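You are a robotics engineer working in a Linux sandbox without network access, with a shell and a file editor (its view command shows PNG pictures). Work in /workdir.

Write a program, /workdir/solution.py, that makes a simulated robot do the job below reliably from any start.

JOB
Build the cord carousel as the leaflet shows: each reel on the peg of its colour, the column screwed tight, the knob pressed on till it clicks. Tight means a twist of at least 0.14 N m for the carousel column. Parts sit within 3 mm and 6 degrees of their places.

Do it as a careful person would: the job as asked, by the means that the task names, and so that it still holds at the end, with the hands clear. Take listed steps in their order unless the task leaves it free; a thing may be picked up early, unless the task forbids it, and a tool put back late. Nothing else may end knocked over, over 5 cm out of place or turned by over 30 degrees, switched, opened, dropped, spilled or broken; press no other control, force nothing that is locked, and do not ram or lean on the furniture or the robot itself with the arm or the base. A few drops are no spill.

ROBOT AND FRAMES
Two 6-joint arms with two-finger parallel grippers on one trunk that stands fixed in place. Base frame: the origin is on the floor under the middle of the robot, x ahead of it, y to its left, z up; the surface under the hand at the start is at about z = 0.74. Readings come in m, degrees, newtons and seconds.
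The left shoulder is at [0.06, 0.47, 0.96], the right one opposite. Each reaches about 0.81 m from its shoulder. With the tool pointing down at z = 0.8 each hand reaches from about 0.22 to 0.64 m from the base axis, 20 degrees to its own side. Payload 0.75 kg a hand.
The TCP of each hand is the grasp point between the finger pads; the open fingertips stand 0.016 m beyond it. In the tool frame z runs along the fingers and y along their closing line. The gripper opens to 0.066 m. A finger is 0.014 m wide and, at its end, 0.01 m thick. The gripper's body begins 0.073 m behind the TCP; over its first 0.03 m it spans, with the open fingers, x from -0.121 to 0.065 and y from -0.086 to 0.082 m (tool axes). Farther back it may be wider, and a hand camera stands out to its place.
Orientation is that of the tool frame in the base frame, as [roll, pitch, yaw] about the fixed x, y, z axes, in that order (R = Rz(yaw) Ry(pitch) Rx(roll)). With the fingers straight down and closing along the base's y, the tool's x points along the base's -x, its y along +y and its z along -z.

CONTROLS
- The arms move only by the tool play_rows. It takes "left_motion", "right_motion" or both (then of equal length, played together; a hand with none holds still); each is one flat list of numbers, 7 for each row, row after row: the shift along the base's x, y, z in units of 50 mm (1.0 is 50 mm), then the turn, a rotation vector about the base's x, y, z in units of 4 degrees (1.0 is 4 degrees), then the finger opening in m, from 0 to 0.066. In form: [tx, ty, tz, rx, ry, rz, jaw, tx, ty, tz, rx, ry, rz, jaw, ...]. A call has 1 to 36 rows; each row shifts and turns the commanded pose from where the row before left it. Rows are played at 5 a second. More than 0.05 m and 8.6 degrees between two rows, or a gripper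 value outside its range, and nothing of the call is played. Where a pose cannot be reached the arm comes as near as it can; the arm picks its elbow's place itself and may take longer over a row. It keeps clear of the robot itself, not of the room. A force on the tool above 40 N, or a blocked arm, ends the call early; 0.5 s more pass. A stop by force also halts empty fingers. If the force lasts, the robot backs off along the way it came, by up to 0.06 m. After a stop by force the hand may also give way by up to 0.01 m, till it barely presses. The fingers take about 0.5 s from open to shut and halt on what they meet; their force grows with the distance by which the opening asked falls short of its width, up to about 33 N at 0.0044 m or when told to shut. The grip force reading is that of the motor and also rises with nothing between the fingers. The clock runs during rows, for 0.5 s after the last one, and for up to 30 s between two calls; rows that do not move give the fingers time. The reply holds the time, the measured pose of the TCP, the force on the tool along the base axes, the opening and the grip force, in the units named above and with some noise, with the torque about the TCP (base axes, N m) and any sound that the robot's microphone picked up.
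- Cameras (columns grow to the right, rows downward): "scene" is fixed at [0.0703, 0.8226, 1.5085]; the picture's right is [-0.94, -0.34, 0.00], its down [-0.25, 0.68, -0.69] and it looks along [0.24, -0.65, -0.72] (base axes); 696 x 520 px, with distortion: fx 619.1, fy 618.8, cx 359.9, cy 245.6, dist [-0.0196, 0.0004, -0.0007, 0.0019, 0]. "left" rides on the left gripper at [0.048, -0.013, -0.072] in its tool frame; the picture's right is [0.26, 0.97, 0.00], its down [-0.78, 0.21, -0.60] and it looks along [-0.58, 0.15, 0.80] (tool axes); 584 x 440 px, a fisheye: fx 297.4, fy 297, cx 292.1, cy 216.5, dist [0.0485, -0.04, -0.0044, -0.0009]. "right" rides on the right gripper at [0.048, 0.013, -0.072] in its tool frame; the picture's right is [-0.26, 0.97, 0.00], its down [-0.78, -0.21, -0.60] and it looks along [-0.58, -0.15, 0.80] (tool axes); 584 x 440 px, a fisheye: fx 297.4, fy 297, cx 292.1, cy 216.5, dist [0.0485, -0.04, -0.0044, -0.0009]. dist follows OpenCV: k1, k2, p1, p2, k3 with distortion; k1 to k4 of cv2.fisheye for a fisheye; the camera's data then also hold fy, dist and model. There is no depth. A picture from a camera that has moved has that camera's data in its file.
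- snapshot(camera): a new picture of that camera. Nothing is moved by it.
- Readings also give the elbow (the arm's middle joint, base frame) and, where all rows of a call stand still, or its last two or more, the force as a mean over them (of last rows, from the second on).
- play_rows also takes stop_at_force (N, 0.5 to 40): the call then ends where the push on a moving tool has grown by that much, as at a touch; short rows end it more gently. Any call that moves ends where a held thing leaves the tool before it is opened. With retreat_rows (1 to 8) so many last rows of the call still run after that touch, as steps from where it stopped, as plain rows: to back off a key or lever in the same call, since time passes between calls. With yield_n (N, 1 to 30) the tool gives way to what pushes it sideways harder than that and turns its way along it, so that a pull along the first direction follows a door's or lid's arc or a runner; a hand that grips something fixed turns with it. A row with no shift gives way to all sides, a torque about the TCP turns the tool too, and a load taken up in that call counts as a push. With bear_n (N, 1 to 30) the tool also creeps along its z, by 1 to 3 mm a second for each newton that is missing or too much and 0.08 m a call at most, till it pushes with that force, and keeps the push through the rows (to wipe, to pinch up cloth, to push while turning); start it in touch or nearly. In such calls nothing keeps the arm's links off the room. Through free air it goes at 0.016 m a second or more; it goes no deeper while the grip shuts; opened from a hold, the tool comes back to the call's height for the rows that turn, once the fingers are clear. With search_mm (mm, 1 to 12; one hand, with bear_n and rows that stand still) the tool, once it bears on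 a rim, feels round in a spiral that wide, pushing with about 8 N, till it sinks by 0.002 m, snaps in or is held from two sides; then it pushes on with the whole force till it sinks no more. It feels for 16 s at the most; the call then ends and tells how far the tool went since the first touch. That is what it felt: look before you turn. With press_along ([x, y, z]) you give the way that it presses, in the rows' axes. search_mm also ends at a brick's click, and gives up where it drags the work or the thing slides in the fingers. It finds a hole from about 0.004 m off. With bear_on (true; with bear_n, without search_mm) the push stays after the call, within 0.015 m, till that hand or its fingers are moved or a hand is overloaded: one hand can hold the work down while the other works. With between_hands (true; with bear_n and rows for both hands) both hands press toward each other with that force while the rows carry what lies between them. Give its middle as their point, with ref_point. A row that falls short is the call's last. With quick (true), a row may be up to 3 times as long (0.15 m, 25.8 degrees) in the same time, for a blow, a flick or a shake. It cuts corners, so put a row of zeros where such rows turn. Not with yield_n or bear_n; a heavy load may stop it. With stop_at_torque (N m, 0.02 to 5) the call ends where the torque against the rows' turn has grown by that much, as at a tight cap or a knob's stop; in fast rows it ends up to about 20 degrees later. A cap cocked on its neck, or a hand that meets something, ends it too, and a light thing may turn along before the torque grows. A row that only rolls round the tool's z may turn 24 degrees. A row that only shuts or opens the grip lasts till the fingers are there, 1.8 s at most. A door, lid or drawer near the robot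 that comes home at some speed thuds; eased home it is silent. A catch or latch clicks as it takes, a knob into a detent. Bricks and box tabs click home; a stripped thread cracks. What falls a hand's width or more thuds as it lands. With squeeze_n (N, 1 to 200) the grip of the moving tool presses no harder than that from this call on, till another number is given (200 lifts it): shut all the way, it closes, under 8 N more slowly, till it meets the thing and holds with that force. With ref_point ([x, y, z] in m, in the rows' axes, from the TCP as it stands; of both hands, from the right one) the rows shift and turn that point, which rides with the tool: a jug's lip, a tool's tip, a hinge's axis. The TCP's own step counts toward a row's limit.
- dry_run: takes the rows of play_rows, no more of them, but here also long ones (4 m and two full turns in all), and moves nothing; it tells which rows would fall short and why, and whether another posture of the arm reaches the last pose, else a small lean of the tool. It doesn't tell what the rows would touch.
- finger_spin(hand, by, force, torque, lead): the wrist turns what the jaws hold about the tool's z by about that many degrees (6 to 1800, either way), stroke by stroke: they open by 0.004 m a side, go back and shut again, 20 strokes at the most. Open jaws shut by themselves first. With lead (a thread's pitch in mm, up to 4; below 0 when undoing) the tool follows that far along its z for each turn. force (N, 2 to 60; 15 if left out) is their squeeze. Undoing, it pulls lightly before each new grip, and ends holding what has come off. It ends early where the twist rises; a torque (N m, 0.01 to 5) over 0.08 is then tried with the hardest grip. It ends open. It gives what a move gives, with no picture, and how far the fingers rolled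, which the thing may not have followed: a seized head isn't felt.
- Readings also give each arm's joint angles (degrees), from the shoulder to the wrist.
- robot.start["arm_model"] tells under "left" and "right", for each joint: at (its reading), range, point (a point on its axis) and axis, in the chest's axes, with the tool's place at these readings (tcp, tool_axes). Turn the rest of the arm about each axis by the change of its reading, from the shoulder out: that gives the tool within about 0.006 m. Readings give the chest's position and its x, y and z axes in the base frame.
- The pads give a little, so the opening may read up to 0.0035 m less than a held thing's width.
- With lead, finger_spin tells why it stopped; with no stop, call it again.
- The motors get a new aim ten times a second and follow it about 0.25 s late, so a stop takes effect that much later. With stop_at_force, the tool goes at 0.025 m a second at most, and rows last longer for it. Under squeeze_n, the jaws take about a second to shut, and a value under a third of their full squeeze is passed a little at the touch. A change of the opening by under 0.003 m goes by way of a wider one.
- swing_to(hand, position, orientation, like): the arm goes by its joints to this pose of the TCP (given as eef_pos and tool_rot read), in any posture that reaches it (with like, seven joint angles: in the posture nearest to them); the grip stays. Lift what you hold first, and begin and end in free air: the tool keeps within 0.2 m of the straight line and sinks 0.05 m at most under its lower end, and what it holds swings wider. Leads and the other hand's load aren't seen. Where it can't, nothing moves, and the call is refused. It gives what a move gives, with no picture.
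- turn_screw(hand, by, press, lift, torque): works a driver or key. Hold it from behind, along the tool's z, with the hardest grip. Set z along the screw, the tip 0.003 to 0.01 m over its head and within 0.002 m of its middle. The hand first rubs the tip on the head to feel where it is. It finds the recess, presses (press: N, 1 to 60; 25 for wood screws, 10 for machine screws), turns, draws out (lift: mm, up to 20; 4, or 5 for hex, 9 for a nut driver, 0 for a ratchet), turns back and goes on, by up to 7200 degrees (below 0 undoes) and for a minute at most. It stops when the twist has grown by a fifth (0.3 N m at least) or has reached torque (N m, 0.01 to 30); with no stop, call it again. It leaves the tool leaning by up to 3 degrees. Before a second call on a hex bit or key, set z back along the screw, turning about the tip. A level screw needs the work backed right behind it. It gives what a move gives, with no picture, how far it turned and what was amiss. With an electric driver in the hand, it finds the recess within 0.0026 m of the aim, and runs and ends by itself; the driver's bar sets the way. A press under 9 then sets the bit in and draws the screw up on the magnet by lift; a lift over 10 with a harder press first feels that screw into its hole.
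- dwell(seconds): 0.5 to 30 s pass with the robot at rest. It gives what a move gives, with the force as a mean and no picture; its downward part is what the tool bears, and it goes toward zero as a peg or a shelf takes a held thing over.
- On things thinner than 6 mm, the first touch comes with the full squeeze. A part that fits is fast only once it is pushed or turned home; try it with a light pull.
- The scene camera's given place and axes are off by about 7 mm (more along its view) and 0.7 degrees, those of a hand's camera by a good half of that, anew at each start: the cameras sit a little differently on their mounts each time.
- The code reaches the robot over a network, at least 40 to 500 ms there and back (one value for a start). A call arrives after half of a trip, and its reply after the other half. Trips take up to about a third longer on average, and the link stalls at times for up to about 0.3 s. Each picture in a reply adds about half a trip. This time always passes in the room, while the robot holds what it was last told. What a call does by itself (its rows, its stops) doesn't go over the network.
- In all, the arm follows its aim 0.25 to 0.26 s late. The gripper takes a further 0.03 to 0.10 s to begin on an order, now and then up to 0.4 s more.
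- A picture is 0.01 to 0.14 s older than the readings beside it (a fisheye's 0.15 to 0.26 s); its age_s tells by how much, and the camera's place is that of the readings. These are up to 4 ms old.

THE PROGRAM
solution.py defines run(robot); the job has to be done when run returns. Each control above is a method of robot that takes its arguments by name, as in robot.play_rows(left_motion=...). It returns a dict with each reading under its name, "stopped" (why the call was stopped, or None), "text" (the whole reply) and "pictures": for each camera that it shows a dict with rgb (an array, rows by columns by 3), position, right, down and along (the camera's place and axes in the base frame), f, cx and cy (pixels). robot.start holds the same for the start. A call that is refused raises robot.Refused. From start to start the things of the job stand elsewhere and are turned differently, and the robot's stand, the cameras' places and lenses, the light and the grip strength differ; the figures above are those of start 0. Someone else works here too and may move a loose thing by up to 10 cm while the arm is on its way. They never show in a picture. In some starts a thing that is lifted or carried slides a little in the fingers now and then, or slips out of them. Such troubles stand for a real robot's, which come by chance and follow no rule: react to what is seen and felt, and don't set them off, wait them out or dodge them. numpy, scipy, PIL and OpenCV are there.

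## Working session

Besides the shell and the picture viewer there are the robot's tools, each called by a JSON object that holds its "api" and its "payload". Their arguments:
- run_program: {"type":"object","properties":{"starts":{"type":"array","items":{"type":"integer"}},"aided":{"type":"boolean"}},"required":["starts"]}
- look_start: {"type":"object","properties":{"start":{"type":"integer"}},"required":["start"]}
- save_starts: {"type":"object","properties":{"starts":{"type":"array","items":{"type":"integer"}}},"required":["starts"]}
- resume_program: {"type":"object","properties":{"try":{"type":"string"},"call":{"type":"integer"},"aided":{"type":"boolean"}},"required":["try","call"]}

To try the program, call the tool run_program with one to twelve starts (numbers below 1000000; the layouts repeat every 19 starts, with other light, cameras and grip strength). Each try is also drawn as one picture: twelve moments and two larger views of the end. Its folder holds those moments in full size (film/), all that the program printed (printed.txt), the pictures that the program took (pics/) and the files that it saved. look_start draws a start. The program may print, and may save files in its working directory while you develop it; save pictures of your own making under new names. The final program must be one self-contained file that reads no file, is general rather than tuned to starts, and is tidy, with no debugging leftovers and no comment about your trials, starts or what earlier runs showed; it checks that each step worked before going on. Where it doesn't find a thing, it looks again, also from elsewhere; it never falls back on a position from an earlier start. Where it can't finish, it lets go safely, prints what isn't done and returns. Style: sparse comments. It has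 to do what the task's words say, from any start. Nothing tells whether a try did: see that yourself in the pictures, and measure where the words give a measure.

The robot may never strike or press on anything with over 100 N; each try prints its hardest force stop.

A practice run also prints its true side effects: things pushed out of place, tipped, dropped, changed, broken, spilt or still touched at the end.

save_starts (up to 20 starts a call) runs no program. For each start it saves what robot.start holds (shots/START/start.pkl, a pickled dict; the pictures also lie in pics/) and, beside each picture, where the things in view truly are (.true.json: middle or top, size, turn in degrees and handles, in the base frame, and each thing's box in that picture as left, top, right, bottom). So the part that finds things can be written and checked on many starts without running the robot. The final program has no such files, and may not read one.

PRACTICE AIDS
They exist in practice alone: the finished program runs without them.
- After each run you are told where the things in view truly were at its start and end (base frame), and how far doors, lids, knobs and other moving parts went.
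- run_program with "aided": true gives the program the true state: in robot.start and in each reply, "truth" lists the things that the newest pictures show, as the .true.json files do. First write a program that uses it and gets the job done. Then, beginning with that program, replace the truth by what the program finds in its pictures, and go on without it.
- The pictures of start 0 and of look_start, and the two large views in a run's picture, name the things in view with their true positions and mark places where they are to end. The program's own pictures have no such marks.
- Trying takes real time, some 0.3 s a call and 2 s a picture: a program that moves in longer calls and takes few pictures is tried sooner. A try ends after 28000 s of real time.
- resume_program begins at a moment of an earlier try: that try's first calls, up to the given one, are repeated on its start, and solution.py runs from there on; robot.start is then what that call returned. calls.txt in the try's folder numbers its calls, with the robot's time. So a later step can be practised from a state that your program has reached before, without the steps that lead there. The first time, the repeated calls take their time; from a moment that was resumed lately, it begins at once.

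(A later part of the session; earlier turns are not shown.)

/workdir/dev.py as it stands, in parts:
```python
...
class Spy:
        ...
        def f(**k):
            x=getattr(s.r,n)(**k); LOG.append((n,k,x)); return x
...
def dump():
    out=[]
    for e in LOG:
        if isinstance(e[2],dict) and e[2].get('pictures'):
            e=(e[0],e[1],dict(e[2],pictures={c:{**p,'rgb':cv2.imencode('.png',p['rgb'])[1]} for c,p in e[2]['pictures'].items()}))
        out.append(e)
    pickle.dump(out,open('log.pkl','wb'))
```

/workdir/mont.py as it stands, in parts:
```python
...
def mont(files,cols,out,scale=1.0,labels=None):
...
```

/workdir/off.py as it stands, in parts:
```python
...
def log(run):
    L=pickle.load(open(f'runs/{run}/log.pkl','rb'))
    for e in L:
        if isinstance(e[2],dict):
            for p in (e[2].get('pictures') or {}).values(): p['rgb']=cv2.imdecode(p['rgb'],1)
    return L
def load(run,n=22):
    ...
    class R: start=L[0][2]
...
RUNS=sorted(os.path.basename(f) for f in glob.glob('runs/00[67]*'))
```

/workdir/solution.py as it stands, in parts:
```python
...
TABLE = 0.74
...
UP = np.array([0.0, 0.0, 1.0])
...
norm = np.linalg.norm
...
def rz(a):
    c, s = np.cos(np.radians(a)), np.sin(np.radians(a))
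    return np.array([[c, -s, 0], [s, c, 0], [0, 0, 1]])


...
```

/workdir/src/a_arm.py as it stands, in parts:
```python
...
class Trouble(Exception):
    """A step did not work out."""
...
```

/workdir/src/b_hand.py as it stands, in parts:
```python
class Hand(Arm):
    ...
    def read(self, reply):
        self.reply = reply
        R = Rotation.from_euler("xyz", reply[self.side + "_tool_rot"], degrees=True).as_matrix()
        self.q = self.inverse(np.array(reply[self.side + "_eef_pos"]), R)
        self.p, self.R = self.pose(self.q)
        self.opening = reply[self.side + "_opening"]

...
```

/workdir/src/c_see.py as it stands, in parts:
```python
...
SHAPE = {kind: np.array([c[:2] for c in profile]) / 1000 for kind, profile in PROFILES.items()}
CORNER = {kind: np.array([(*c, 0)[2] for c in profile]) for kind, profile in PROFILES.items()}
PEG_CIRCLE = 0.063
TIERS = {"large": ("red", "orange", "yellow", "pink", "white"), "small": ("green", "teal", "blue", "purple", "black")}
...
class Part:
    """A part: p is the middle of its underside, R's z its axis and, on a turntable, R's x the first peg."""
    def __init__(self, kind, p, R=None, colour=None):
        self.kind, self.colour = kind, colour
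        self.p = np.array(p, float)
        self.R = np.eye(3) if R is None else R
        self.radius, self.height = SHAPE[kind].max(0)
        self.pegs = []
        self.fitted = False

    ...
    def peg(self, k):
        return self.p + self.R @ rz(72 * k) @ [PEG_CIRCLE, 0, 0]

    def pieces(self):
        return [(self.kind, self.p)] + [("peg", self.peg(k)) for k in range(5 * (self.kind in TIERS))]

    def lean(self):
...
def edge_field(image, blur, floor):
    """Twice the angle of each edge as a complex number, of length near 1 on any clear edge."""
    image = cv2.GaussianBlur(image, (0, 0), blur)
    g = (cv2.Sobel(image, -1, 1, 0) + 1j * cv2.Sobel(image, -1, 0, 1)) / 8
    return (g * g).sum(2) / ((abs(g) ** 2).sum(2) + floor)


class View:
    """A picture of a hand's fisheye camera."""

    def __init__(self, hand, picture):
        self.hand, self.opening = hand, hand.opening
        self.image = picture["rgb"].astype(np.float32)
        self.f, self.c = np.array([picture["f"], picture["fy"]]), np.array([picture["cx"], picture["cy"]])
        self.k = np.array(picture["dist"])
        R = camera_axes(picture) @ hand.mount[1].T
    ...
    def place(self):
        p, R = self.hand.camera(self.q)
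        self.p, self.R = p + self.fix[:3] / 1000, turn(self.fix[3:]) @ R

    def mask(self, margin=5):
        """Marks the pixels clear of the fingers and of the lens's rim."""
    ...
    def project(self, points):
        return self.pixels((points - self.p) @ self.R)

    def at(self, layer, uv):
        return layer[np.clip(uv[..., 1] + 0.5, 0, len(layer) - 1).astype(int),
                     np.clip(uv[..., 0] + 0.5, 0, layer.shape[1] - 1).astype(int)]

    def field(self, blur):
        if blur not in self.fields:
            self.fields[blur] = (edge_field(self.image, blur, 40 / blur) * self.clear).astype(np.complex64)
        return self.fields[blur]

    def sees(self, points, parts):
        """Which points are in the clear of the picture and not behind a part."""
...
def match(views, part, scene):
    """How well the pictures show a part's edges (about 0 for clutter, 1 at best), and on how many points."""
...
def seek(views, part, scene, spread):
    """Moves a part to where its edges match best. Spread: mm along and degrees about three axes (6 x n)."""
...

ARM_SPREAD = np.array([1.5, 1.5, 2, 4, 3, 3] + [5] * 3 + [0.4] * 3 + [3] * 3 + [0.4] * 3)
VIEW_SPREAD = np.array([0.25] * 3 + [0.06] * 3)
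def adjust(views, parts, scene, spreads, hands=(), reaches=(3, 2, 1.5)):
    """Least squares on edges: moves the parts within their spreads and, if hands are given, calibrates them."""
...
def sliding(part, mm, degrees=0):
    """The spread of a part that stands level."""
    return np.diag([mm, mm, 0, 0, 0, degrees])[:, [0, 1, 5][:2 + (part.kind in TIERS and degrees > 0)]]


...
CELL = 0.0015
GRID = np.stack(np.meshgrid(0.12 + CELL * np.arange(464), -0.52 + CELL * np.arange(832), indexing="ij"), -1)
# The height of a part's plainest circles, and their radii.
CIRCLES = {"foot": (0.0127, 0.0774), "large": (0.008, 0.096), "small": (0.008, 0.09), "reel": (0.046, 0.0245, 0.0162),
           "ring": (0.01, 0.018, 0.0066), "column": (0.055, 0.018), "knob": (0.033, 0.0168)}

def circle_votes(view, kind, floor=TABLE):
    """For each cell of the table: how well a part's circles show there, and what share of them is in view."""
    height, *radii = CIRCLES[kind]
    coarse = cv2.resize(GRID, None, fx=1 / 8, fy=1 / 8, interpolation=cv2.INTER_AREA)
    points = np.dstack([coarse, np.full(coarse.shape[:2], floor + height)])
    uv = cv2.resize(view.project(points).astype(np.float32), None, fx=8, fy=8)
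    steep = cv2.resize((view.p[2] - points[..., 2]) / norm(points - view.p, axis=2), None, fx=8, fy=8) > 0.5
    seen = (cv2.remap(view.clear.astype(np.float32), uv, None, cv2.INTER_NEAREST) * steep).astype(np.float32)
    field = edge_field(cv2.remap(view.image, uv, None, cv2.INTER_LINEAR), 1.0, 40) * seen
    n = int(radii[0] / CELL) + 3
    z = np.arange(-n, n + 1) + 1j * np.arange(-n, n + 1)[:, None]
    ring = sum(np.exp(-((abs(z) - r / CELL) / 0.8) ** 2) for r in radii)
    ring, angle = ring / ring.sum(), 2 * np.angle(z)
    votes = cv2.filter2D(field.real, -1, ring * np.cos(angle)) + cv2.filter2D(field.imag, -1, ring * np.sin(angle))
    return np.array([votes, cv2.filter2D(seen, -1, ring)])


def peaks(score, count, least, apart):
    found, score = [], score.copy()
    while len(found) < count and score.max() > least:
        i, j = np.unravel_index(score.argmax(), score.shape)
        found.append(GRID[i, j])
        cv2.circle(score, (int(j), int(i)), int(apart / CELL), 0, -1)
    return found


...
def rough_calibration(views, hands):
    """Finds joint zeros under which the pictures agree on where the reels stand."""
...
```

```bash
cd /workdir; export OMP_NUM_THREADS=1; sed -i 's/\[5\] \* 3 + \[0.4\] \* 3 + \[3\] \* 3/[7] * 3 + [0.4] * 3 + [3] * 3/' src/c_see.py; cat >> src/c_see.py <<'E'


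def tint(views, centre, radius, heights, scene):
    """Chromaticity and brightness of a turned surface, relative to the table, or None if it does not show."""
    a, z = (g.ravel() for g in np.meshgrid(np.radians(np.arange(0, 360, 15)), heights))
    out = np.c_[np.cos(a), np.sin(a), 0 * a]
    points, colours = centre + radius * out + z[:, None] * UP, [np.zeros((0, 3))]
    for view in views:
        ray = view.p - points
        seen = view.sees(points, scene) & (norm(ray, axis=1) < 0.5)
        if len(heights) > 1:
            seen &= (ray * out).sum(1) > 0.2 * norm(ray, axis=1)
        colours.append(view.at(view.image, view.project(points[seen])) / view.hand.table_colour)
    colours = np.vstack(colours) + 0.03
    if len(colours) < 6:
        return None
    colour = np.median(colours, 0)
    return np.r_[colour / colour.sum(), 0.15 * np.log(colour.mean())]


def tint_of(views, part, scene):
    radius, *heights = {"reel": (0.0245, 0.012, 0.02, 0.028, 0.036), "ring": (0.0125, 0.01), "knob": (0.0168, 0.02, 0.026, 0.032),
                        "column": (0.0142, 0.01, 0.02, 0.03), "foot": (0.05, 0.018), "large": (0.035, 0.008),
                        "small": (0.035, 0.008)}[part.kind]
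    return tint(views, part.p, radius, heights, scene)


def proposals(views, kind, scene, count, floor=TABLE):
    """Likely places of a part that stands on the table, refined, as (match, part)."""
    votes, share = sum(circle_votes(view, kind, floor) for view in views)
    score, radius = votes / (np.maximum(share, 0.5) + 0.2), SHAPE[kind][:, 0].max()
    for other in scene:
        if other.p[2] < TABLE + 0.02:
            score[norm(GRID - other.p[:2], axis=2) < other.radius + radius - 0.006] = 0
    found = []
    for xy in peaks(score, count, 0.2, radius):
        part = Part(kind, [*xy, floor])
        if kind in TIERS:
            part.R = max((rz(a) for a in range(0, 72, 3)),
                         key=lambda R: match(best_views(views, part, 3), Part(kind, part.p, R), [Part(kind, part.p, R)])[0])
        seek(best_views(views, part, 4), part, scene + [part], sliding(part, 2, 2))
        found.append((match(best_views(views, part, 6), part, scene + [part])[0], part))
    return sorted(found, key=lambda f: -f[0])


def best_views(views, part, count):
    a = np.radians(np.arange(0, 360, 30))
    rim = part.p + np.c_[part.radius * np.cos(a), part.radius * np.sin(a), part.height * (a // 0.52 % 2)]
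    return sorted(views, key=lambda v: -v.at(v.clear, v.project(rim)).mean() ** 2 / norm(v.p - part.p))[:count]
E
cat > t2.py <<'E'
from off import *
for run in RUNS[int(sys.argv[1])::2]:
    H,V,T=load(run); t=time.time(); rough_calibration(V,H); S=[]; o=run
    for kind,n,m in (('reel',10,13),('foot',1,3),('large',1,3),('small',1,3),(None,0,0),('ring',1,5),('column',1,5),('knob',1,5)):
        if kind is None:
            adjust(V,S,S,[sliding(p,10,5) for p in S],H,(6,4,3,2)); [v.mask() for v in V]; continue
        F=proposals(V,kind,S,m); S+=[p for s,p in F[:n]]; o+=f' {kind} '+'/'.join('%.2f'%s for s,p in F[n-1:n+1])
    adjust(V,S,S,[sliding(p,10,5) for p in S],H,(3,2,1.5))
    A=np.array([p.p[:2] for p in S]); B=np.array([min((t for t in T if t.kind==p.kind),key=lambda t:norm(t.p-p.p)).p[:2] for p in S])
    a,b=A-A.mean(0),B-B.mean(0); z=np.vdot(a@[1,1j],b@[1,1j])/np.vdot(a@[1,1j],a@[1,1j]); d=abs(a@[1,1j]*z/abs(z)-b@[1,1j])*1000
    print(o,'err %.1f %.1f scale %.4f'%(d.mean(),d.max(),abs(z)),'fix',np.std([v.fix for v in V],0),round(time.time()-t)); print('   ',H[0].errors.round(1),'\n   ',H[1].errors.round(1))
    pickle.dump(([h.errors for h in H],[(p.kind,p.p,p.R) for p in S],[v.fix for v in V]),open(f'runs/{run}/cal.pkl','wb'))
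E
python t2.py 0 > o0.txt 2>&1 & python t2.py 1 > o1.txt 2>&1; wait; cat o0.txt o1.txt
```

```text
006_start0 reel 0.75/0.23 foot 0.74/0.16 large 0.83/0.54 small 0.63/0.14 ring 0.87/0.31 column 0.70/0.13 knob 0.85/0.18 err 0.4 0.9 scale 0.9984 fix [0.05 0.05 0.05 0.02 0.02 0.01] 53
    [-0.1 -0.2 -0.2 -0.7  2.5 -1.   2.9 -1.5  0.8  0.1  0.4  0.   3.  -0.   2.1  0.2 -0.3  0. ] 
    [ 0.7 -0.3 -0.3 -1.4 -0.3  0.4 -1.8 -0.4 -0.9 -0.1  0.5  0.1 -3.7  2.9  4.3  0.   0.4 -0.1]
006_start3 reel 0.54/0.24 foot 0.64/0.31 large 0.74/0.35 small 0.42/0.19 ring 0.84/0.37 column 0.67/0.22 knob 0.56/0.23 err 1.0 4.4 scale 0.9992 fix [0.09 0.12 0.08 0.03 0.03 0.03] 54
    [ 0.3 -0.   0.1 -1.3  0.4  3.7  1.3 -3.2  1.2  0.1  0.  -0.   2.8 -3.7 -4.2 -0.3 -0.2 -0. ] 
    [ 1.5  0.8  1.3 -5.3 -2.   2.1 -2.3  3.8  2.8  0.1 -0.6  0.1 -2.9  1.4  3.  -0.1 -0.4  0. ]
007_start11 reel 0.61/0.35 foot 0.71/0.28 large 0.69/0.57 small 0.64/0.18 ring 0.78/0.45 column 0.73/0.22 knob 0.85/0.21 err 0.4 0.9 scale 0.9989 fix [0.07 0.06 0.08 0.02 0.02 0.02] 60
    [ 1.3 -0.2  0.1 -3.5 -0.7  0.5 -2.8 -0.9  0.7  0.3  0.1 -0.1  0.3  0.1 -3.6 -0.7 -0.2 -0. ] 
    [-0.6 -0.4 -0.   1.1  2.1  2.7  1.8  0.4  0.3  0.1  0.4 -0.   0.2 -1.3  0.6  0.1 -0.2  0.1]
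007_start14 reel 0.52/0.27 foot 0.65/0.28 large 0.62/0.57 small 0.25 ring 0.82/0.39 column 0.73/0.07 knob 0.87/0.25 err 62.1 491.4 scale 0.7846 fix [0.05 0.05 0.06 0.02 0.02 0.02] 48
    [ 0.6 -0.   0.2 -2.4 -0.1 -0.9 -2.1 -1.8  1.   0.5 -0.2 -0.  -3.1  3.5  4.7  0.5 -0.2 -0. ] 
    [-0.3 -0.4  0.3  1.   0.4 -0.2  0.4 -0.6  1.6 -0.1  0.2 -0.  -1.2 -0.3 -1.1 -0.2 -0.1 -0. ]
007_start5 reel 0.54/0.19 foot 0.63/0.23 large 0.68/0.53 small 0.63/0.20 ring 0.87/0.33 column 0.69/0.23 knob 0.87/0.18 err 0.5 1.0 scale 0.9981 fix [0.04 0.05 0.04 0.01 0.01 0.01] 44
    [ 0.6  0.2  0.  -2.4  0.2 -0.6 -1.1 -0.6  0.3  0.2 -0.3 -0.   2.6 -3.8  2.2 -0.4  0.3  0.1] 
    [ 0.3 -0.2  0.  -0.9  0.1  0.9 -0.1  1.5  0.7 -0.1  0.3  0.  -0.5  4.7 -0.2 -0.1  0.4 -0.1]
007_start9 reel 0.63/0.23 foot 0.69/0.27 large 0.70/0.69 small 0.71 ring 0.88/0.33 column 0.69/0.10 knob 0.84/0.15 err 0.7 1.4 scale 0.9975 fix [0.07 0.05 0.05 0.02 0.02 0.01] 36
    [ 0.1 -0.1 -0.4  1.2 -1.1  0.7  0.2 -0.1  0.6  0.1  0.3 -0.  -0.7  0.9  1.7  0.3 -0.1 -0. ] 
    [ 0.1 -0.1  0.2 -1.9  0.5 -1.3  0.6  0.2  0.9  0.   0.1  0.  -0.3 -1.  -0.2 -0.  -0.6 -0. ]
006_start17 reel 0.61/0.23 foot 0.70/0.30 large 0.63/0.57 small 0.69 ring 0.84/0.33 column 0.71/0.13 knob 0.82/0.16 err 0.5 1.1 scale 0.9985 fix [0.08 0.09 0.08 0.03 0.03 0.02] 49
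    [-1.  -0.3  0.5  2.2  1.   0.4 -1.9  3.7  1.4 -0.1  0.1  0.1 -4.3 -3.1  6.3  0.   0.2  0.1] 
    [-0.4 -0.1 -0.6  3.1  0.2  1.7 -2.  -2.7 -1.4  0.2  0.3 -0.   1.  -0.4  1.5 -0.4  0.1  0. ]
007_start1 reel 0.57/0.21 foot 0.46/0.23 large 0.55/0.45 small 0.26/0.16 ring 0.66/0.26 column 0.40/0.16 knob 0.56/0.17 err 63.4 492.6 scale 0.8091 fix [0.16 0.1  0.1  0.03 0.04 0.03] 53
    [-0.2 -0.2  0.5  0.8  0.8 -0.6 -1.  -0.  -1.6 -0.2  0.   0.  -5.3  2.8  4.8 -0.   0.2 -0. ] 
    [ 0.2 -0.1  0.5 -0.3  0.6  0.6 -1.8 -1.7  1.2 -0.3 -0.2  0.  -1.  -3.2  2.1 -0.   0.1  0.1]
007_start12 reel 0.53/0.30 foot 0.66/0.29 large 0.69/0.63 small 0.62/0.07 ring 0.90/0.33 column 0.67/0.24 knob 0.85/0.19 err 0.4 1.0 scale 0.9995 fix [0.04 0.05 0.08 0.01 0.01 0.02] 59
    [-0.3  0.3 -0.5  2.1 -1.1  1.4 -1.1  1.9  0.4 -0.1 -0.1  0.  -2.7  2.6 -0.8 -0.2 -0.4 -0.1] 
    [-0.6 -0.1 -0.4  0.5  2.2  2.4  2.2 -0.4 -1.6  0.2  0.3 -0.   2.5  2.7 -6.5  0.3  0.2  0. ]
007_start2 reel 0.62/0.42 foot 0.57/0.22 large 0.70/0.53 small 0.54/0.21 ring 0.80/0.32 column 0.62/0.19 knob 0.83/0.18 err 0.6 1.4 scale 0.9978 fix [0.06 0.07 0.07 0.02 0.02 0.02] 53
    [-0.2  0.4  0.3  2.8 -0.5 -0.1  1.9  1.5  1.9 -0.1 -0.5  0.   4.4  3.5 -2.9 -0.3 -0.2 -0.1] 
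    [-0.4 -0.6  0.2 -0.2  2.5 -0.2  1.1 -3.5  0.3  0.1  0.5 -0.   5.2 -4.  -4.2 -0.6 -0.2  0.1]
007_start8 reel 0.71/0.40 foot 0.69/0.23 large 0.76/0.65 small 0.70/0.11 ring 0.86/0.30 column 0.62/0.19 knob 0.83/0.26 err 0.5 1.0 scale 0.9988 fix [0.05 0.05 0.08 0.02 0.02 0.02] 42
    [ 0.1  0.2  0.1 -2.5  2.3  0.7 -1.1  0.6  0.4  0.2 -0.2 -0.   0.   3.2  1.4  0.3 -0.1 -0.1] 
    [-0.8  0.4  0.6  5.3 -0.9  1.1 -0.2 -3.   1.1  0.5 -0.6 -0.1 -0.3 -0.9  3.4 -0.1 -0.2  0. ]
```

```bash
cd /workdir; export OMP_NUM_THREADS=1; cat >> off.py <<'E'
def loadcal(run):
    H,V,T=load(run); E,S,F=pickle.load(open(f'runs/{run}/cal.pkl','rb'))
    for h,e in zip(H,E): h.errors=e
    for v,f in zip(V,F): v.fix=f; v.place(); v.mask()
    return H,V,[Part(*s) for s in S]
E
cat > t3.py <<'E'
from off import *
D=[]
for run in RUNS:
    if run in ('007_start1','007_start14'): continue
    H,V,S=loadcal(run)
    P=np.array([(x,y,TABLE) for x in np.arange(.3,.6,.02) for y in np.arange(-.3,.5,.02)])
    for h in H:
        C=[v.at(v.image,v.project(P[v.sees(P,S)])) for v in V if v.hand is h]; h.table_colour=np.median(np.vstack(C),0)
        print(run,h.table_colour,np.std([np.median(c,0) for c in C if len(c)>20],0))
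    for p in S:
        D.append((p.kind,tint_of(V,p,S),0))
        for v in best_views(V,p,3): D.append((p.kind,tint_of([v],p,S),1))
        for k in range(5*(p.kind in TIERS)):
            D.append(('peg',tint(V,p.peg(k),.007,[.034],S),0))
            for v in best_views(V,p,3): D.append(('peg',tint([v],p.peg(k),.007,[.034],S),1))
D=[d for d in D if d[1] is not None]; pickle.dump(D,open('tints.pkl','wb'))
ims=[]
for ks in (['reel'],['peg'],['foot','ring','large','small','column','knob']):
  for mode in (0,1):
    im=np.full((500,600,3),200,np.uint8)
    for k,c,one in D:
        if k in ks:
            col=np.clip(c[:3]*3*np.exp(c[3]/.15)*[165,185,205],0,255)[::-1]
            u=(int(c[0]*700),int(500-c[1]*700)) if mode==0 else (int(300+(c[0]-c[2])*350),int(100-c[3]*900))
            cv2.circle(im,u,2 if one else 5,col.tolist(),-1)
    ims.append(im)
mont([ims[i] for i in (0,2,4,1,3,5)],3,'v/a.png')
for k in ['foot','ring','large','small','column','knob']: X=np.array([d[1] for d in D if d[0]==k]); print(k,np.median(X,0),X.std(0))
E
python t3.py
```

```text
006_start0 [161. 174. 185.] [10.83 11.71 12.59]
006_start0 [161. 175. 187.] [ 8.9   9.66 10.17]
006_start17 [153. 171. 183.] [6.74 7.55 7.66]
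006_start17 [157. 168. 177.] [6.04 6.44 6.65]
006_start3 [169. 183. 195.] [10.85 11.23 12.  ]
006_start3 [176.  194.  206.5] [12.19 12.98 13.  ]
007_start11 [168. 190. 206.] [5.03 5.46 6.08]
007_start11 [163. 177. 189.] [ 9.79 10.92 11.  ]
007_start12 [199. 218. 225.] [8.38 9.02 9.11]
007_start12 [205. 232. 246.] [6.94 7.47 5.09]
007_start2 [158. 167. 166.] [11.68 12.49 11.97]
007_start2 [152. 148. 142.] [14.   13.27 12.87]
007_start5 [168. 179. 176.] [7.95 8.47 8.03]
007_start5 [173. 187. 189.] [7.3  7.84 7.77]
007_start8 [169. 186. 188.] [11.29 12.07 12.66]
007_start8 [156. 178. 190.] [6.18 7.13 7.83]
007_start9 [121. 130. 130.] [6.54 7.27 7.28]
007_start9 [156. 167. 170.] [7.86 8.7  8.59]
foot [ 0.21  0.34  0.45 -0.07] [0.   0.   0.   0.01]
ring [ 0.51  0.37  0.12 -0.06] [0.01 0.   0.01 0.02]
large [ 0.46  0.33  0.21 -0.02] [0.   0.   0.01 0.01]
small [ 0.35  0.33  0.32 -0.06] [0.   0.   0.   0.01]
column [ 0.44  0.33  0.24 -0.08] [0.01 0.   0.   0.01]
knob [ 0.61  0.19  0.2  -0.12] [0.02 0.01 0.01 0.01]
```

View /workdir/v/a.png

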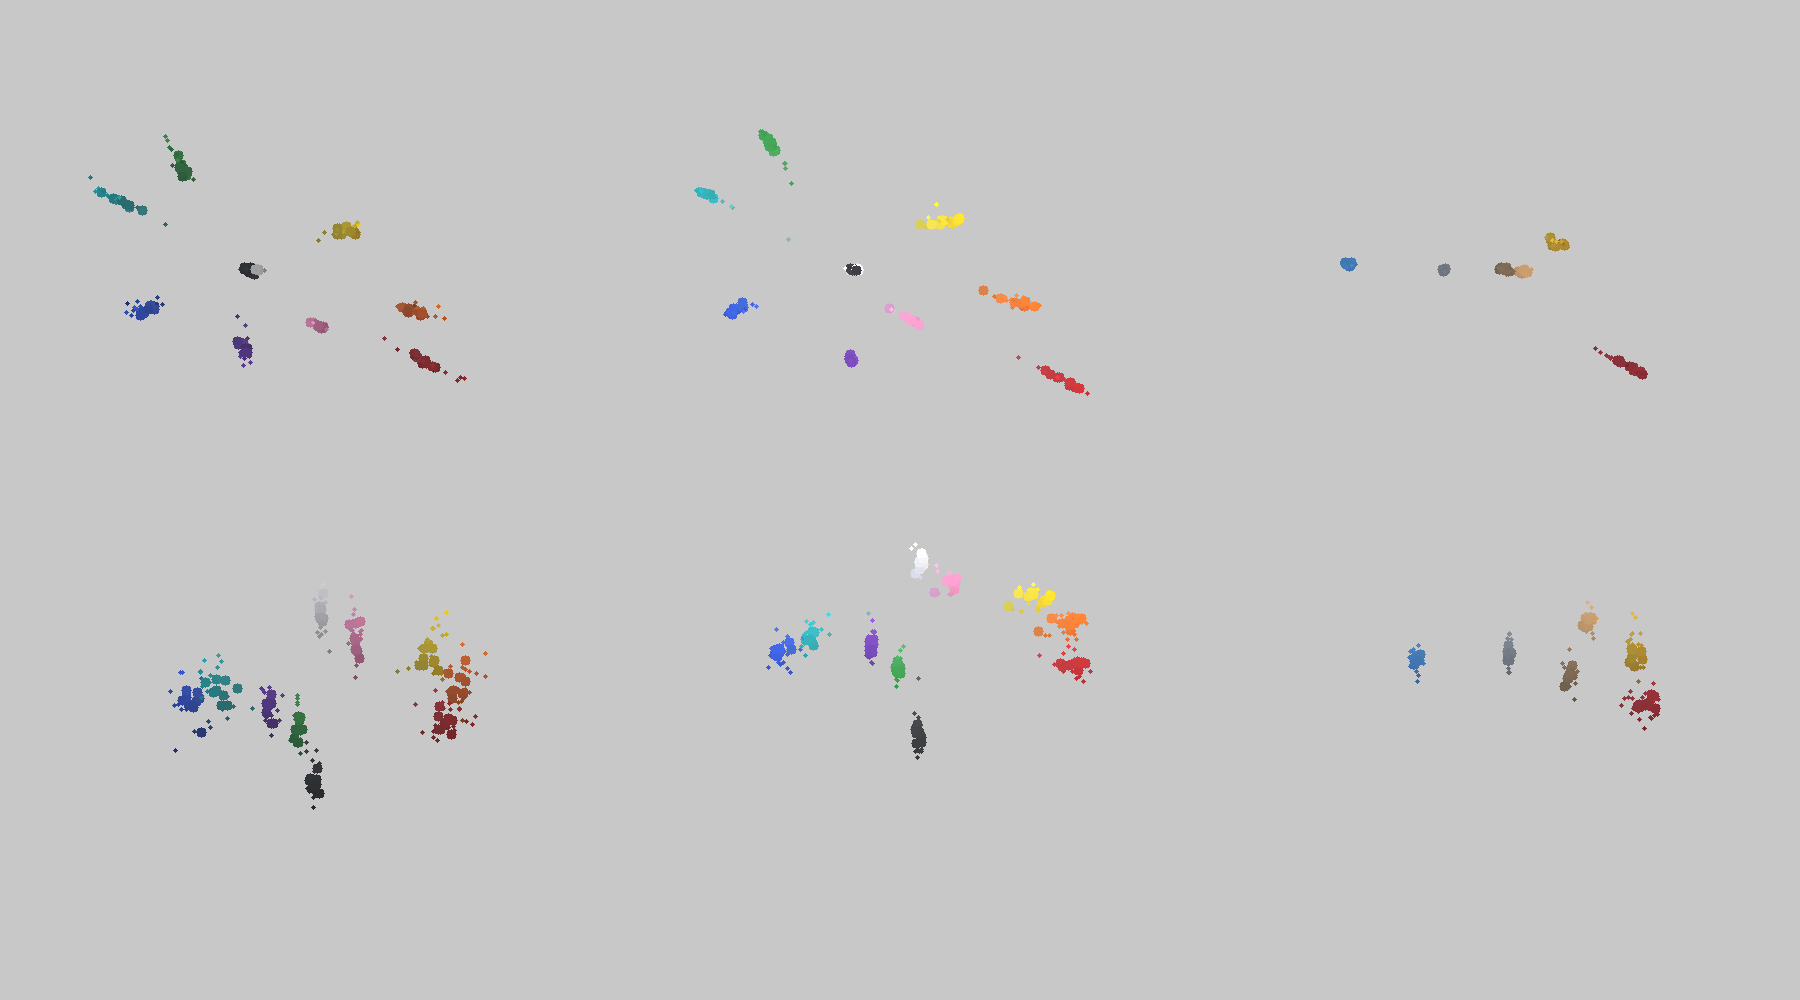

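```bash
cd /workdir; export OMP_NUM_THREADS=1; python - <<'E'
import pickle,numpy as np
D=pickle.load(open('tints.pkl','rb'))
seed=dict(red=(.6,.2,-.13),orange=(.59,.27,-.1),yellow=(.49,.385,-.06),pink=(.45,.25,-.04),white=(.365,.33,0),green=(.26,.48,-.14),teal=(.17,.43,-.1),blue=(.2,.27,-.11),purple=(.35,.22,-.12),black=(.355,.33,-.2))
for kind,db in (('reel',0),('peg',.06)):
    X=np.array([d[1] for d in D if d[0]==kind]); S=np.array(list(seed.values()))+[0,0,db]
    lab=np.linalg.norm(X[:,None,[0,1,3]]-S,axis=2).argmin(1)
    print(kind,{n:tuple(np.median(X[lab==i],0)[[0,1,3]].round(2).tolist()) for i,n in enumerate(seed)},np.bincount(lab))
E
```

```text
reel {'red': (0.61, 0.2, -0.14), 'orange': (0.6, 0.27, -0.1), 'yellow': (0.5, 0.38, -0.06), 'pink': (0.46, 0.25, -0.04), 'white': (0.37, 0.33, -0.01), 'green': (0.26, 0.48, -0.15), 'teal': (0.17, 0.43, -0.1), 'blue': (0.2, 0.27, -0.11), 'purple': (0.35, 0.22, -0.12), 'black': (0.36, 0.33, -0.2)} [28 33 26 27 34 30 28 27 29 27]
peg {'red': (0.67, 0.17, -0.07), 'orange': (0.6, 0.28, -0.03), 'yellow': (0.49, 0.4, -0.0), 'pink': (0.44, 0.26, 0.02), 'white': (0.37, 0.33, 0.04), 'green': (0.24, 0.51, -0.08), 'teal': (0.15, 0.44, -0.04), 'blue': (0.19, 0.27, -0.06), 'purple': (0.36, 0.2, -0.05), 'black': (0.36, 0.33, -0.15)} [34 33 33 33 34 34 35 34 35 35]
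```

```bash
cd /workdir; export OMP_NUM_THREADS=1; python - <<'E'
s=open('src/c_see.py').read()
i=s.index("def circle_votes"); j=s.index("def peaks")
s=s[:i]+'''def circle_votes(view, kind):
    """For each cell of the table: how well a part's circles show there, and what share of them is in view."""
    height, *radii = CIRCLES[kind]
    n, out = int(radii[0] / CELL) + 3, np.zeros((2, *GRID.shape[:2]), np.float32)
    points = np.dstack([BLOCKS, np.full(BLOCKS.shape[:2], TABLE + height)])
    uv = view.project(points).astype(np.float32)
    steep = ((view.p[2] - points[..., 2]) / norm(points - view.p, axis=2) > 0.45) & view.at(view.clear, uv)
    if not steep.any():
        return out
    rows, cols = (slice(max(k.min() - 1 - n // 16, 0), k.max() + 2 + n // 16) for k in np.nonzero(steep))
    uv = cv2.resize(uv[rows, cols], None, fx=8, fy=8)
    seen = cv2.remap(view.clear.astype(np.float32), uv, None, cv2.INTER_NEAREST)
    seen *= cv2.resize(cv2.dilate(steep[rows, cols].astype(np.float32), None), None, fx=8, fy=8)
    field = edge_field(cv2.remap(view.image, uv, None, cv2.INTER_LINEAR), 1.0, 40) * seen
    z = np.arange(-n, n + 1) + 1j * np.arange(-n, n + 1)[:, None]
    ring = sum(np.exp(-((abs(z) - r / CELL) / 0.8) ** 2) for r in radii)
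    ring, angle = ring / ring.sum(), 2 * np.angle(z)
    layers = [cv2.filter2D(layer, -1, ring * weight, borderType=cv2.BORDER_CONSTANT)
              for layer, weight in ((field.real, np.cos(angle)), (field.imag, np.sin(angle)), (seen, 1))]
    out[:, 8 * rows.start:8 * rows.stop, 8 * cols.start:8 * cols.stop] = layers[0] + layers[1], layers[2]
    return out


'''+s[j:]
s=s.replace("# The height of a part's plainest","BLOCKS = cv2.resize(GRID, None, fx=1 / 8, fy=1 / 8, interpolation=cv2.INTER_AREA)\n# The height of a part's plainest")
i=s.index("    g = (cv2.Sobel"); j=s.index("class View")
s=s[:i]+'''    gx, gy = cv2.Sobel(image, -1, 1, 0, scale=1 / 8), cv2.Sobel(image, -1, 0, 1, scale=1 / 8)
    xx, yy, xy = (cv2.transform(product, np.ones((1, 3))) for product in (gx * gx, gy * gy, gx * gy))
    return ((xx - yy + 2j * xy) / (xx + yy + floor)).astype(np.complex64)


'''+s[j:]
s=s.replace("(edge_field(self.image, blur, 40 / blur) * self.clear).astype(np.complex64)","edge_field(self.image, blur, 40 / blur) * self.clear")
s=s.replace('''        self.pegs = []
''','''        self.pegs, self.loaded = [], set()
''')
s=s.replace('''        return [(self.kind, self.p)] + [("peg", self.peg(k)) for k in range(5 * (self.kind in TIERS))]
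''','''        return [(self.kind, self.p)] + [("reel", self.peg(k) + PLATE * self.R[:, 2]) if k in self.loaded
                                        else ("peg", self.peg(k)) for k in range(5 * (self.kind in TIERS))]
''').replace("PEG_CIRCLE = 0.063","PEG_CIRCLE, PLATE = 0.063, 0.008")
i=s.index("def tint(")
s=s[:i]+'''# Shares of red and green, and brightness, relative to the table.
TINTS = {"red": (0.62, 0.19, -0.14), "orange": (0.6, 0.27, -0.1), "yellow": (0.5, 0.39, -0.06),
         "pink": (0.45, 0.25, -0.04), "white": (0.37, 0.33, -0.01), "green": (0.26, 0.48, -0.14),
         "teal": (0.17, 0.43, -0.1), "blue": (0.2, 0.27, -0.11), "purple": (0.35, 0.22, -0.11),
         "black": (0.36, 0.33, -0.2), "foot": (0.21, 0.34, -0.07), "ring": (0.51, 0.37, -0.06),
         "large": (0.46, 0.33, -0.02), "small": (0.35, 0.33, -0.06), "column": (0.44, 0.33, -0.08),
         "knob": (0.61, 0.19, -0.12)}
# Where a colour is read: a radius, and one height for a top face or several for a side.
PATCHES = {"reel": (0.0245, 0.012, 0.02, 0.028, 0.036), "ring": (0.0125, 0.01), "knob": (0.0168, 0.02, 0.026, 0.032),
           "column": (0.0142, 0.01, 0.02, 0.03), "foot": (0.05, 0.018), "large": (0.035, 0.008),
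           "small": (0.035, 0.008), "peg": (0.007, 0.034)}


def tint(views, kind, p, R, scene):
    radius, *heights = PATCHES[kind]
    a, z = (g.ravel() for g in np.meshgrid(np.radians(np.arange(0, 360, 15)), heights))
    out = np.c_[np.cos(a), np.sin(a), 0 * a] @ R.T
    points, colours = p + radius * out + z[:, None] * R[:, 2], []
    for view in views:
        ray = view.p - points
        seen = view.sees(points, scene) & (norm(ray, axis=1) < 0.5)
        if len(heights) > 1:
            seen &= (ray * out).sum(1) > 0.2 * norm(ray, axis=1)
        colours.extend(view.at(view.image, view.project(points[seen])) / view.hand.table_colour + 0.03)
    if len(colours) < 6:
        return None
    colour = np.median(colours, 0)
    return np.r_[colour[:2] / colour.sum(), 0.15 * np.log(colour.mean()) - 0.06 * (kind == "peg")]


def unlike(seen, name):
    return 0.0 if seen is None else norm((seen - TINTS[name]) * [1, 1.5, 0.7])


def name_colours(tints, names):
    order = linear_sum_assignment([[unlike(t, name) for name in names] for t in tints])[1]
    return [names[k] for k in order]


def grade(views, part, scene):
    """The match of edges, less what speaks against the part's colour."""
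    views = best_views(views, part, 6)
    seen = tint(views, part.kind, part.p, part.R, scene)
    names = [part.kind] if part.kind != "reel" else [part.colour] if part.colour else TIERS["large"] + TIERS["small"]
    return match(views, part, scene)[0] - 6 * max(0, min(unlike(seen, name) for name in names) - 0.06)


def best_views(views, part, count):
    a = np.radians(np.arange(0, 360, 30))
    rim = part.p + np.c_[part.radius * np.cos(a), part.radius * np.sin(a), part.height * (np.arange(12) % 2)] @ part.R.T
    return sorted(views, key=lambda v: -v.at(v.clear, v.project(rim)).mean() ** 2 / norm(v.p - part.p))[:count]


def proposals(views, kind, scene, count, colour=None):
    """Likely places of a part that stands on the table, as (grade, part), the best first."""
    votes, share = sum(circle_votes(view, kind) for view in views)
    score, radius = votes / (np.maximum(share, 0.5) + 0.2), SHAPE[kind][:, 0].max()
    for other in scene:
        if other.p[2] < TABLE + 0.02:
            score[norm(GRID - other.p[:2], axis=2) < other.radius + radius - 0.006] = 0
    found = []
    for xy in peaks(score, count, 0.2, radius):
        twins = [Part(kind, [*xy, TABLE], rz(a), colour) for a in range(0, 72 if kind in TIERS else 1, 4)]
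        near = best_views(views, twins[0], 4)
        part = max(twins, key=lambda twin: match(near[:2], twin, [twin])[0])
        seek(near, part, scene + [part], sliding(part, 2, 2))
        found.append((grade(views, part, scene + [part]), part))
    return sorted(found, key=lambda f: -f[0])


def read_scene(views, hands):
    """Calibrates both arms and finds every part."""
    rough_calibration(views, hands)
    table = np.array([(x, y, TABLE) for x in np.arange(0.3, 0.6, 0.02) for y in np.arange(-0.3, 0.5, 0.02)])
    parts = []
    for kinds in (["reel"], ["foot", "small", "large"], ["ring", "column", "knob"]):
        for hand in hands:
            hand.table_colour = np.median(np.vstack([v.at(v.image, v.project(table[v.sees(table, parts)]))
                                                     for v in views if v.hand is hand]), 0)
        for kind in kinds:
            count = 10 if kind == "reel" else 1
            found = [part for merit, part in proposals(views, kind, parts, count + 3)[:count] if merit > 0.3]
            if len(found) < count:
                raise Trouble(f"no {kind} found" if count == 1 else "a reel is missing")
            parts += found
        adjust(views, parts, parts, [sliding(part, 10, 5) for part in parts], hands,
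               (2.5, 1.5) if "ring" in kinds else (6, 4, 3))
        for view in views:
            view.mask()
    reels = parts[:10]
    tints = [tint(views, "reel", reel.p, reel.R, parts) for reel in reels]
    for reel, seen, colour in zip(reels, tints, name_colours(tints, TIERS["large"] + TIERS["small"])):
        reel.colour = colour
        if seen is None or unlike(seen, colour) > 0.12:
            raise Trouble(f"the {reel} is not to be made out")
    for part in parts:
        if part.kind in TIERS:
            part.pegs = name_colours([tint(views, "peg", part.peg(k), part.R, parts) for k in range(5)], TIERS[part.kind])
    return parts
'''
open('src/c_see.py','w').write(s)
E
cat > t2.py <<'E'
from off import *
_p=proposals
def proposals_(views,kind,scene,count,colour=None):
    global o
    F=_p(views,kind,scene,count,colour); n=count-3; o+=f' {kind} '+'/'.join('%.2f'%s for s,p in F[n-1:n+1]); return F
import off; off.proposals=proposals_
for run in (sys.argv[2:] or RUNS)[int(sys.argv[1])::2]:
    H,V,T=load(run); t=time.time(); o=run
    try: S=read_scene(V,H)
    except Trouble as e: print(o,e); continue
    A=np.array([p.p[:2] for p in S]); B=np.array([min((t for t in T if t.kind==p.kind),key=lambda t:norm(t.p-p.p)).p[:2] for p in S])
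    a,b=A-A.mean(0),B-B.mean(0); z=np.vdot(a@[1,1j],b@[1,1j])/np.vdot(a@[1,1j],a@[1,1j]); d=abs(a@[1,1j]*z/abs(z)-b@[1,1j])*1000
    print(o,'err %.1f %.1f scale %.4f'%(d.mean(),d.max(),abs(z)),'fix',np.std([v.fix for v in V],0)[2:4],round(time.time()-t),'col %.2f'%max(unlike(tint(V,'reel',p.p,p.R,S),p.colour) for p in S[:10]),[''.join(c[0] for c in p.pegs) for p in S if p.pegs])
    pickle.dump(([h.errors for h in H],[(p.kind,p.p,p.R) for p in S],[v.fix for v in V]),open(f'runs/{run}/cal.pkl','wb'))
E
python t2.py 0 > o0.txt 2>&1 & python t2.py 1 > o1.txt 2>&1; wait; cat o0.txt o1.txt
```

```text
006_start0 reel 0.73/0.23 foot 0.76/-0.39 small 0.72/0.17 large 0.81/0.17 ring 0.87/0.03 column 0.70/0.23 knob 0.85/-1.39 err 0.5 1.0 scale 0.9981 fix [0.04 0.01] 30 col 0.04 ['bpbgt', 'pwroy']
006_start3 reel 0.54/0.29 foot 0.75/-0.55 small 0.47/0.15 large 0.82/0.18 ring 0.84/0.17 column 0.67/0.21 knob 0.71/-1.37 err 0.7 1.1 scale 0.9979 fix [0.06 0.02] 28 col 0.03 ['gtbpb', 'wroyp']
007_start11 reel 0.70/0.35 foot 0.78/-0.14 small 0.75/0.16 large 0.81/0.07 ring 0.78/-0.49 column 0.73/0.08 knob 0.85/-1.37 err 0.5 1.1 scale 0.9985 fix [0.08 0.02] 27 col 0.02 ['bgtbp', 'ypwro']
007_start14 reel 0.50/0.25 foot 0.81/-0.24 small 0.83/0.12 large 0.82 ring 0.83/0.18 column 0.74/0.05 knob 0.87/-1.31 err 0.5 0.8 scale 0.9984 fix [0.05 0.02] 24 col 0.03 ['gtbpb', 'roypw']
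007_start5 reel 0.60/0.15 foot 0.78/-0.50 small 0.76/0.17 large 0.78/0.17 ring 0.87/0.17 column 0.70/0.22 knob 0.87/-1.40 err 0.6 1.1 scale 0.9979 fix [0.04 0.01] 26 col 0.04 ['bpbgt', 'wroyp']
007_start9 reel 0.63/0.20 foot 0.77/-0.19 small 0.78/0.09 large 0.79 ring 0.88/0.17 column 0.69/0.07 knob 0.84/-1.32 err 0.8 1.6 scale 0.9971 fix [0.05 0.02] 26 col 0.03 ['bgtbp', 'ypwro']
006_start17 reel 0.56/0.17 foot 0.78/-0.15 small 0.80/0.14 large 0.78 ring 0.84/0.21 column 0.71/0.19 knob 0.81/-1.25 err 0.5 1.2 scale 0.9983 fix [0.07 0.02] 26 col 0.02 ['bpbgt', 'pwroy']
007_start1 reel 0.59/0.17 foot 0.55/-0.19 small 0.73/0.16 large 0.69/0.13 ring 0.84/0.06 column 0.67/-0.01 knob 0.81/-1.44 err 0.4 0.9 scale 0.9990 fix [0.06 0.02] 27 col 0.02 ['pbgtb', 'pwroy']
007_start12 reel 0.51/0.30 foot 0.82/-0.52 small 0.80/0.19 large 0.86/0.14 ring 0.90/0.11 column 0.67/0.23 knob 0.85/-1.40 err 0.4 0.9 scale 0.9993 fix [0.08 0.01] 28 col 0.03 ['pbgtb', 'ypwro']
007_start2 reel 0.56/0.42 foot 0.71/-0.53 small 0.74/0.14 large 0.80/0.17 ring 0.83/0.10 column 0.65/-0.06 knob 0.83/-1.30 err 0.7 1.6 scale 0.9974 fix [0.06 0.01] 26 col 0.04 ['bgtbp', 'pwroy']
007_start8 reel 0.74/0.42 foot 0.79/-0.17 small 0.75/0.15 large 0.80/0.16 ring 0.86/-0.10 column 0.62/-0.09 knob 0.84/-1.32 err 0.5 1.1 scale 0.9984 fix [0.07 0.02] 26 col 0.03 ['pbgtb', 'oypwr']
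```

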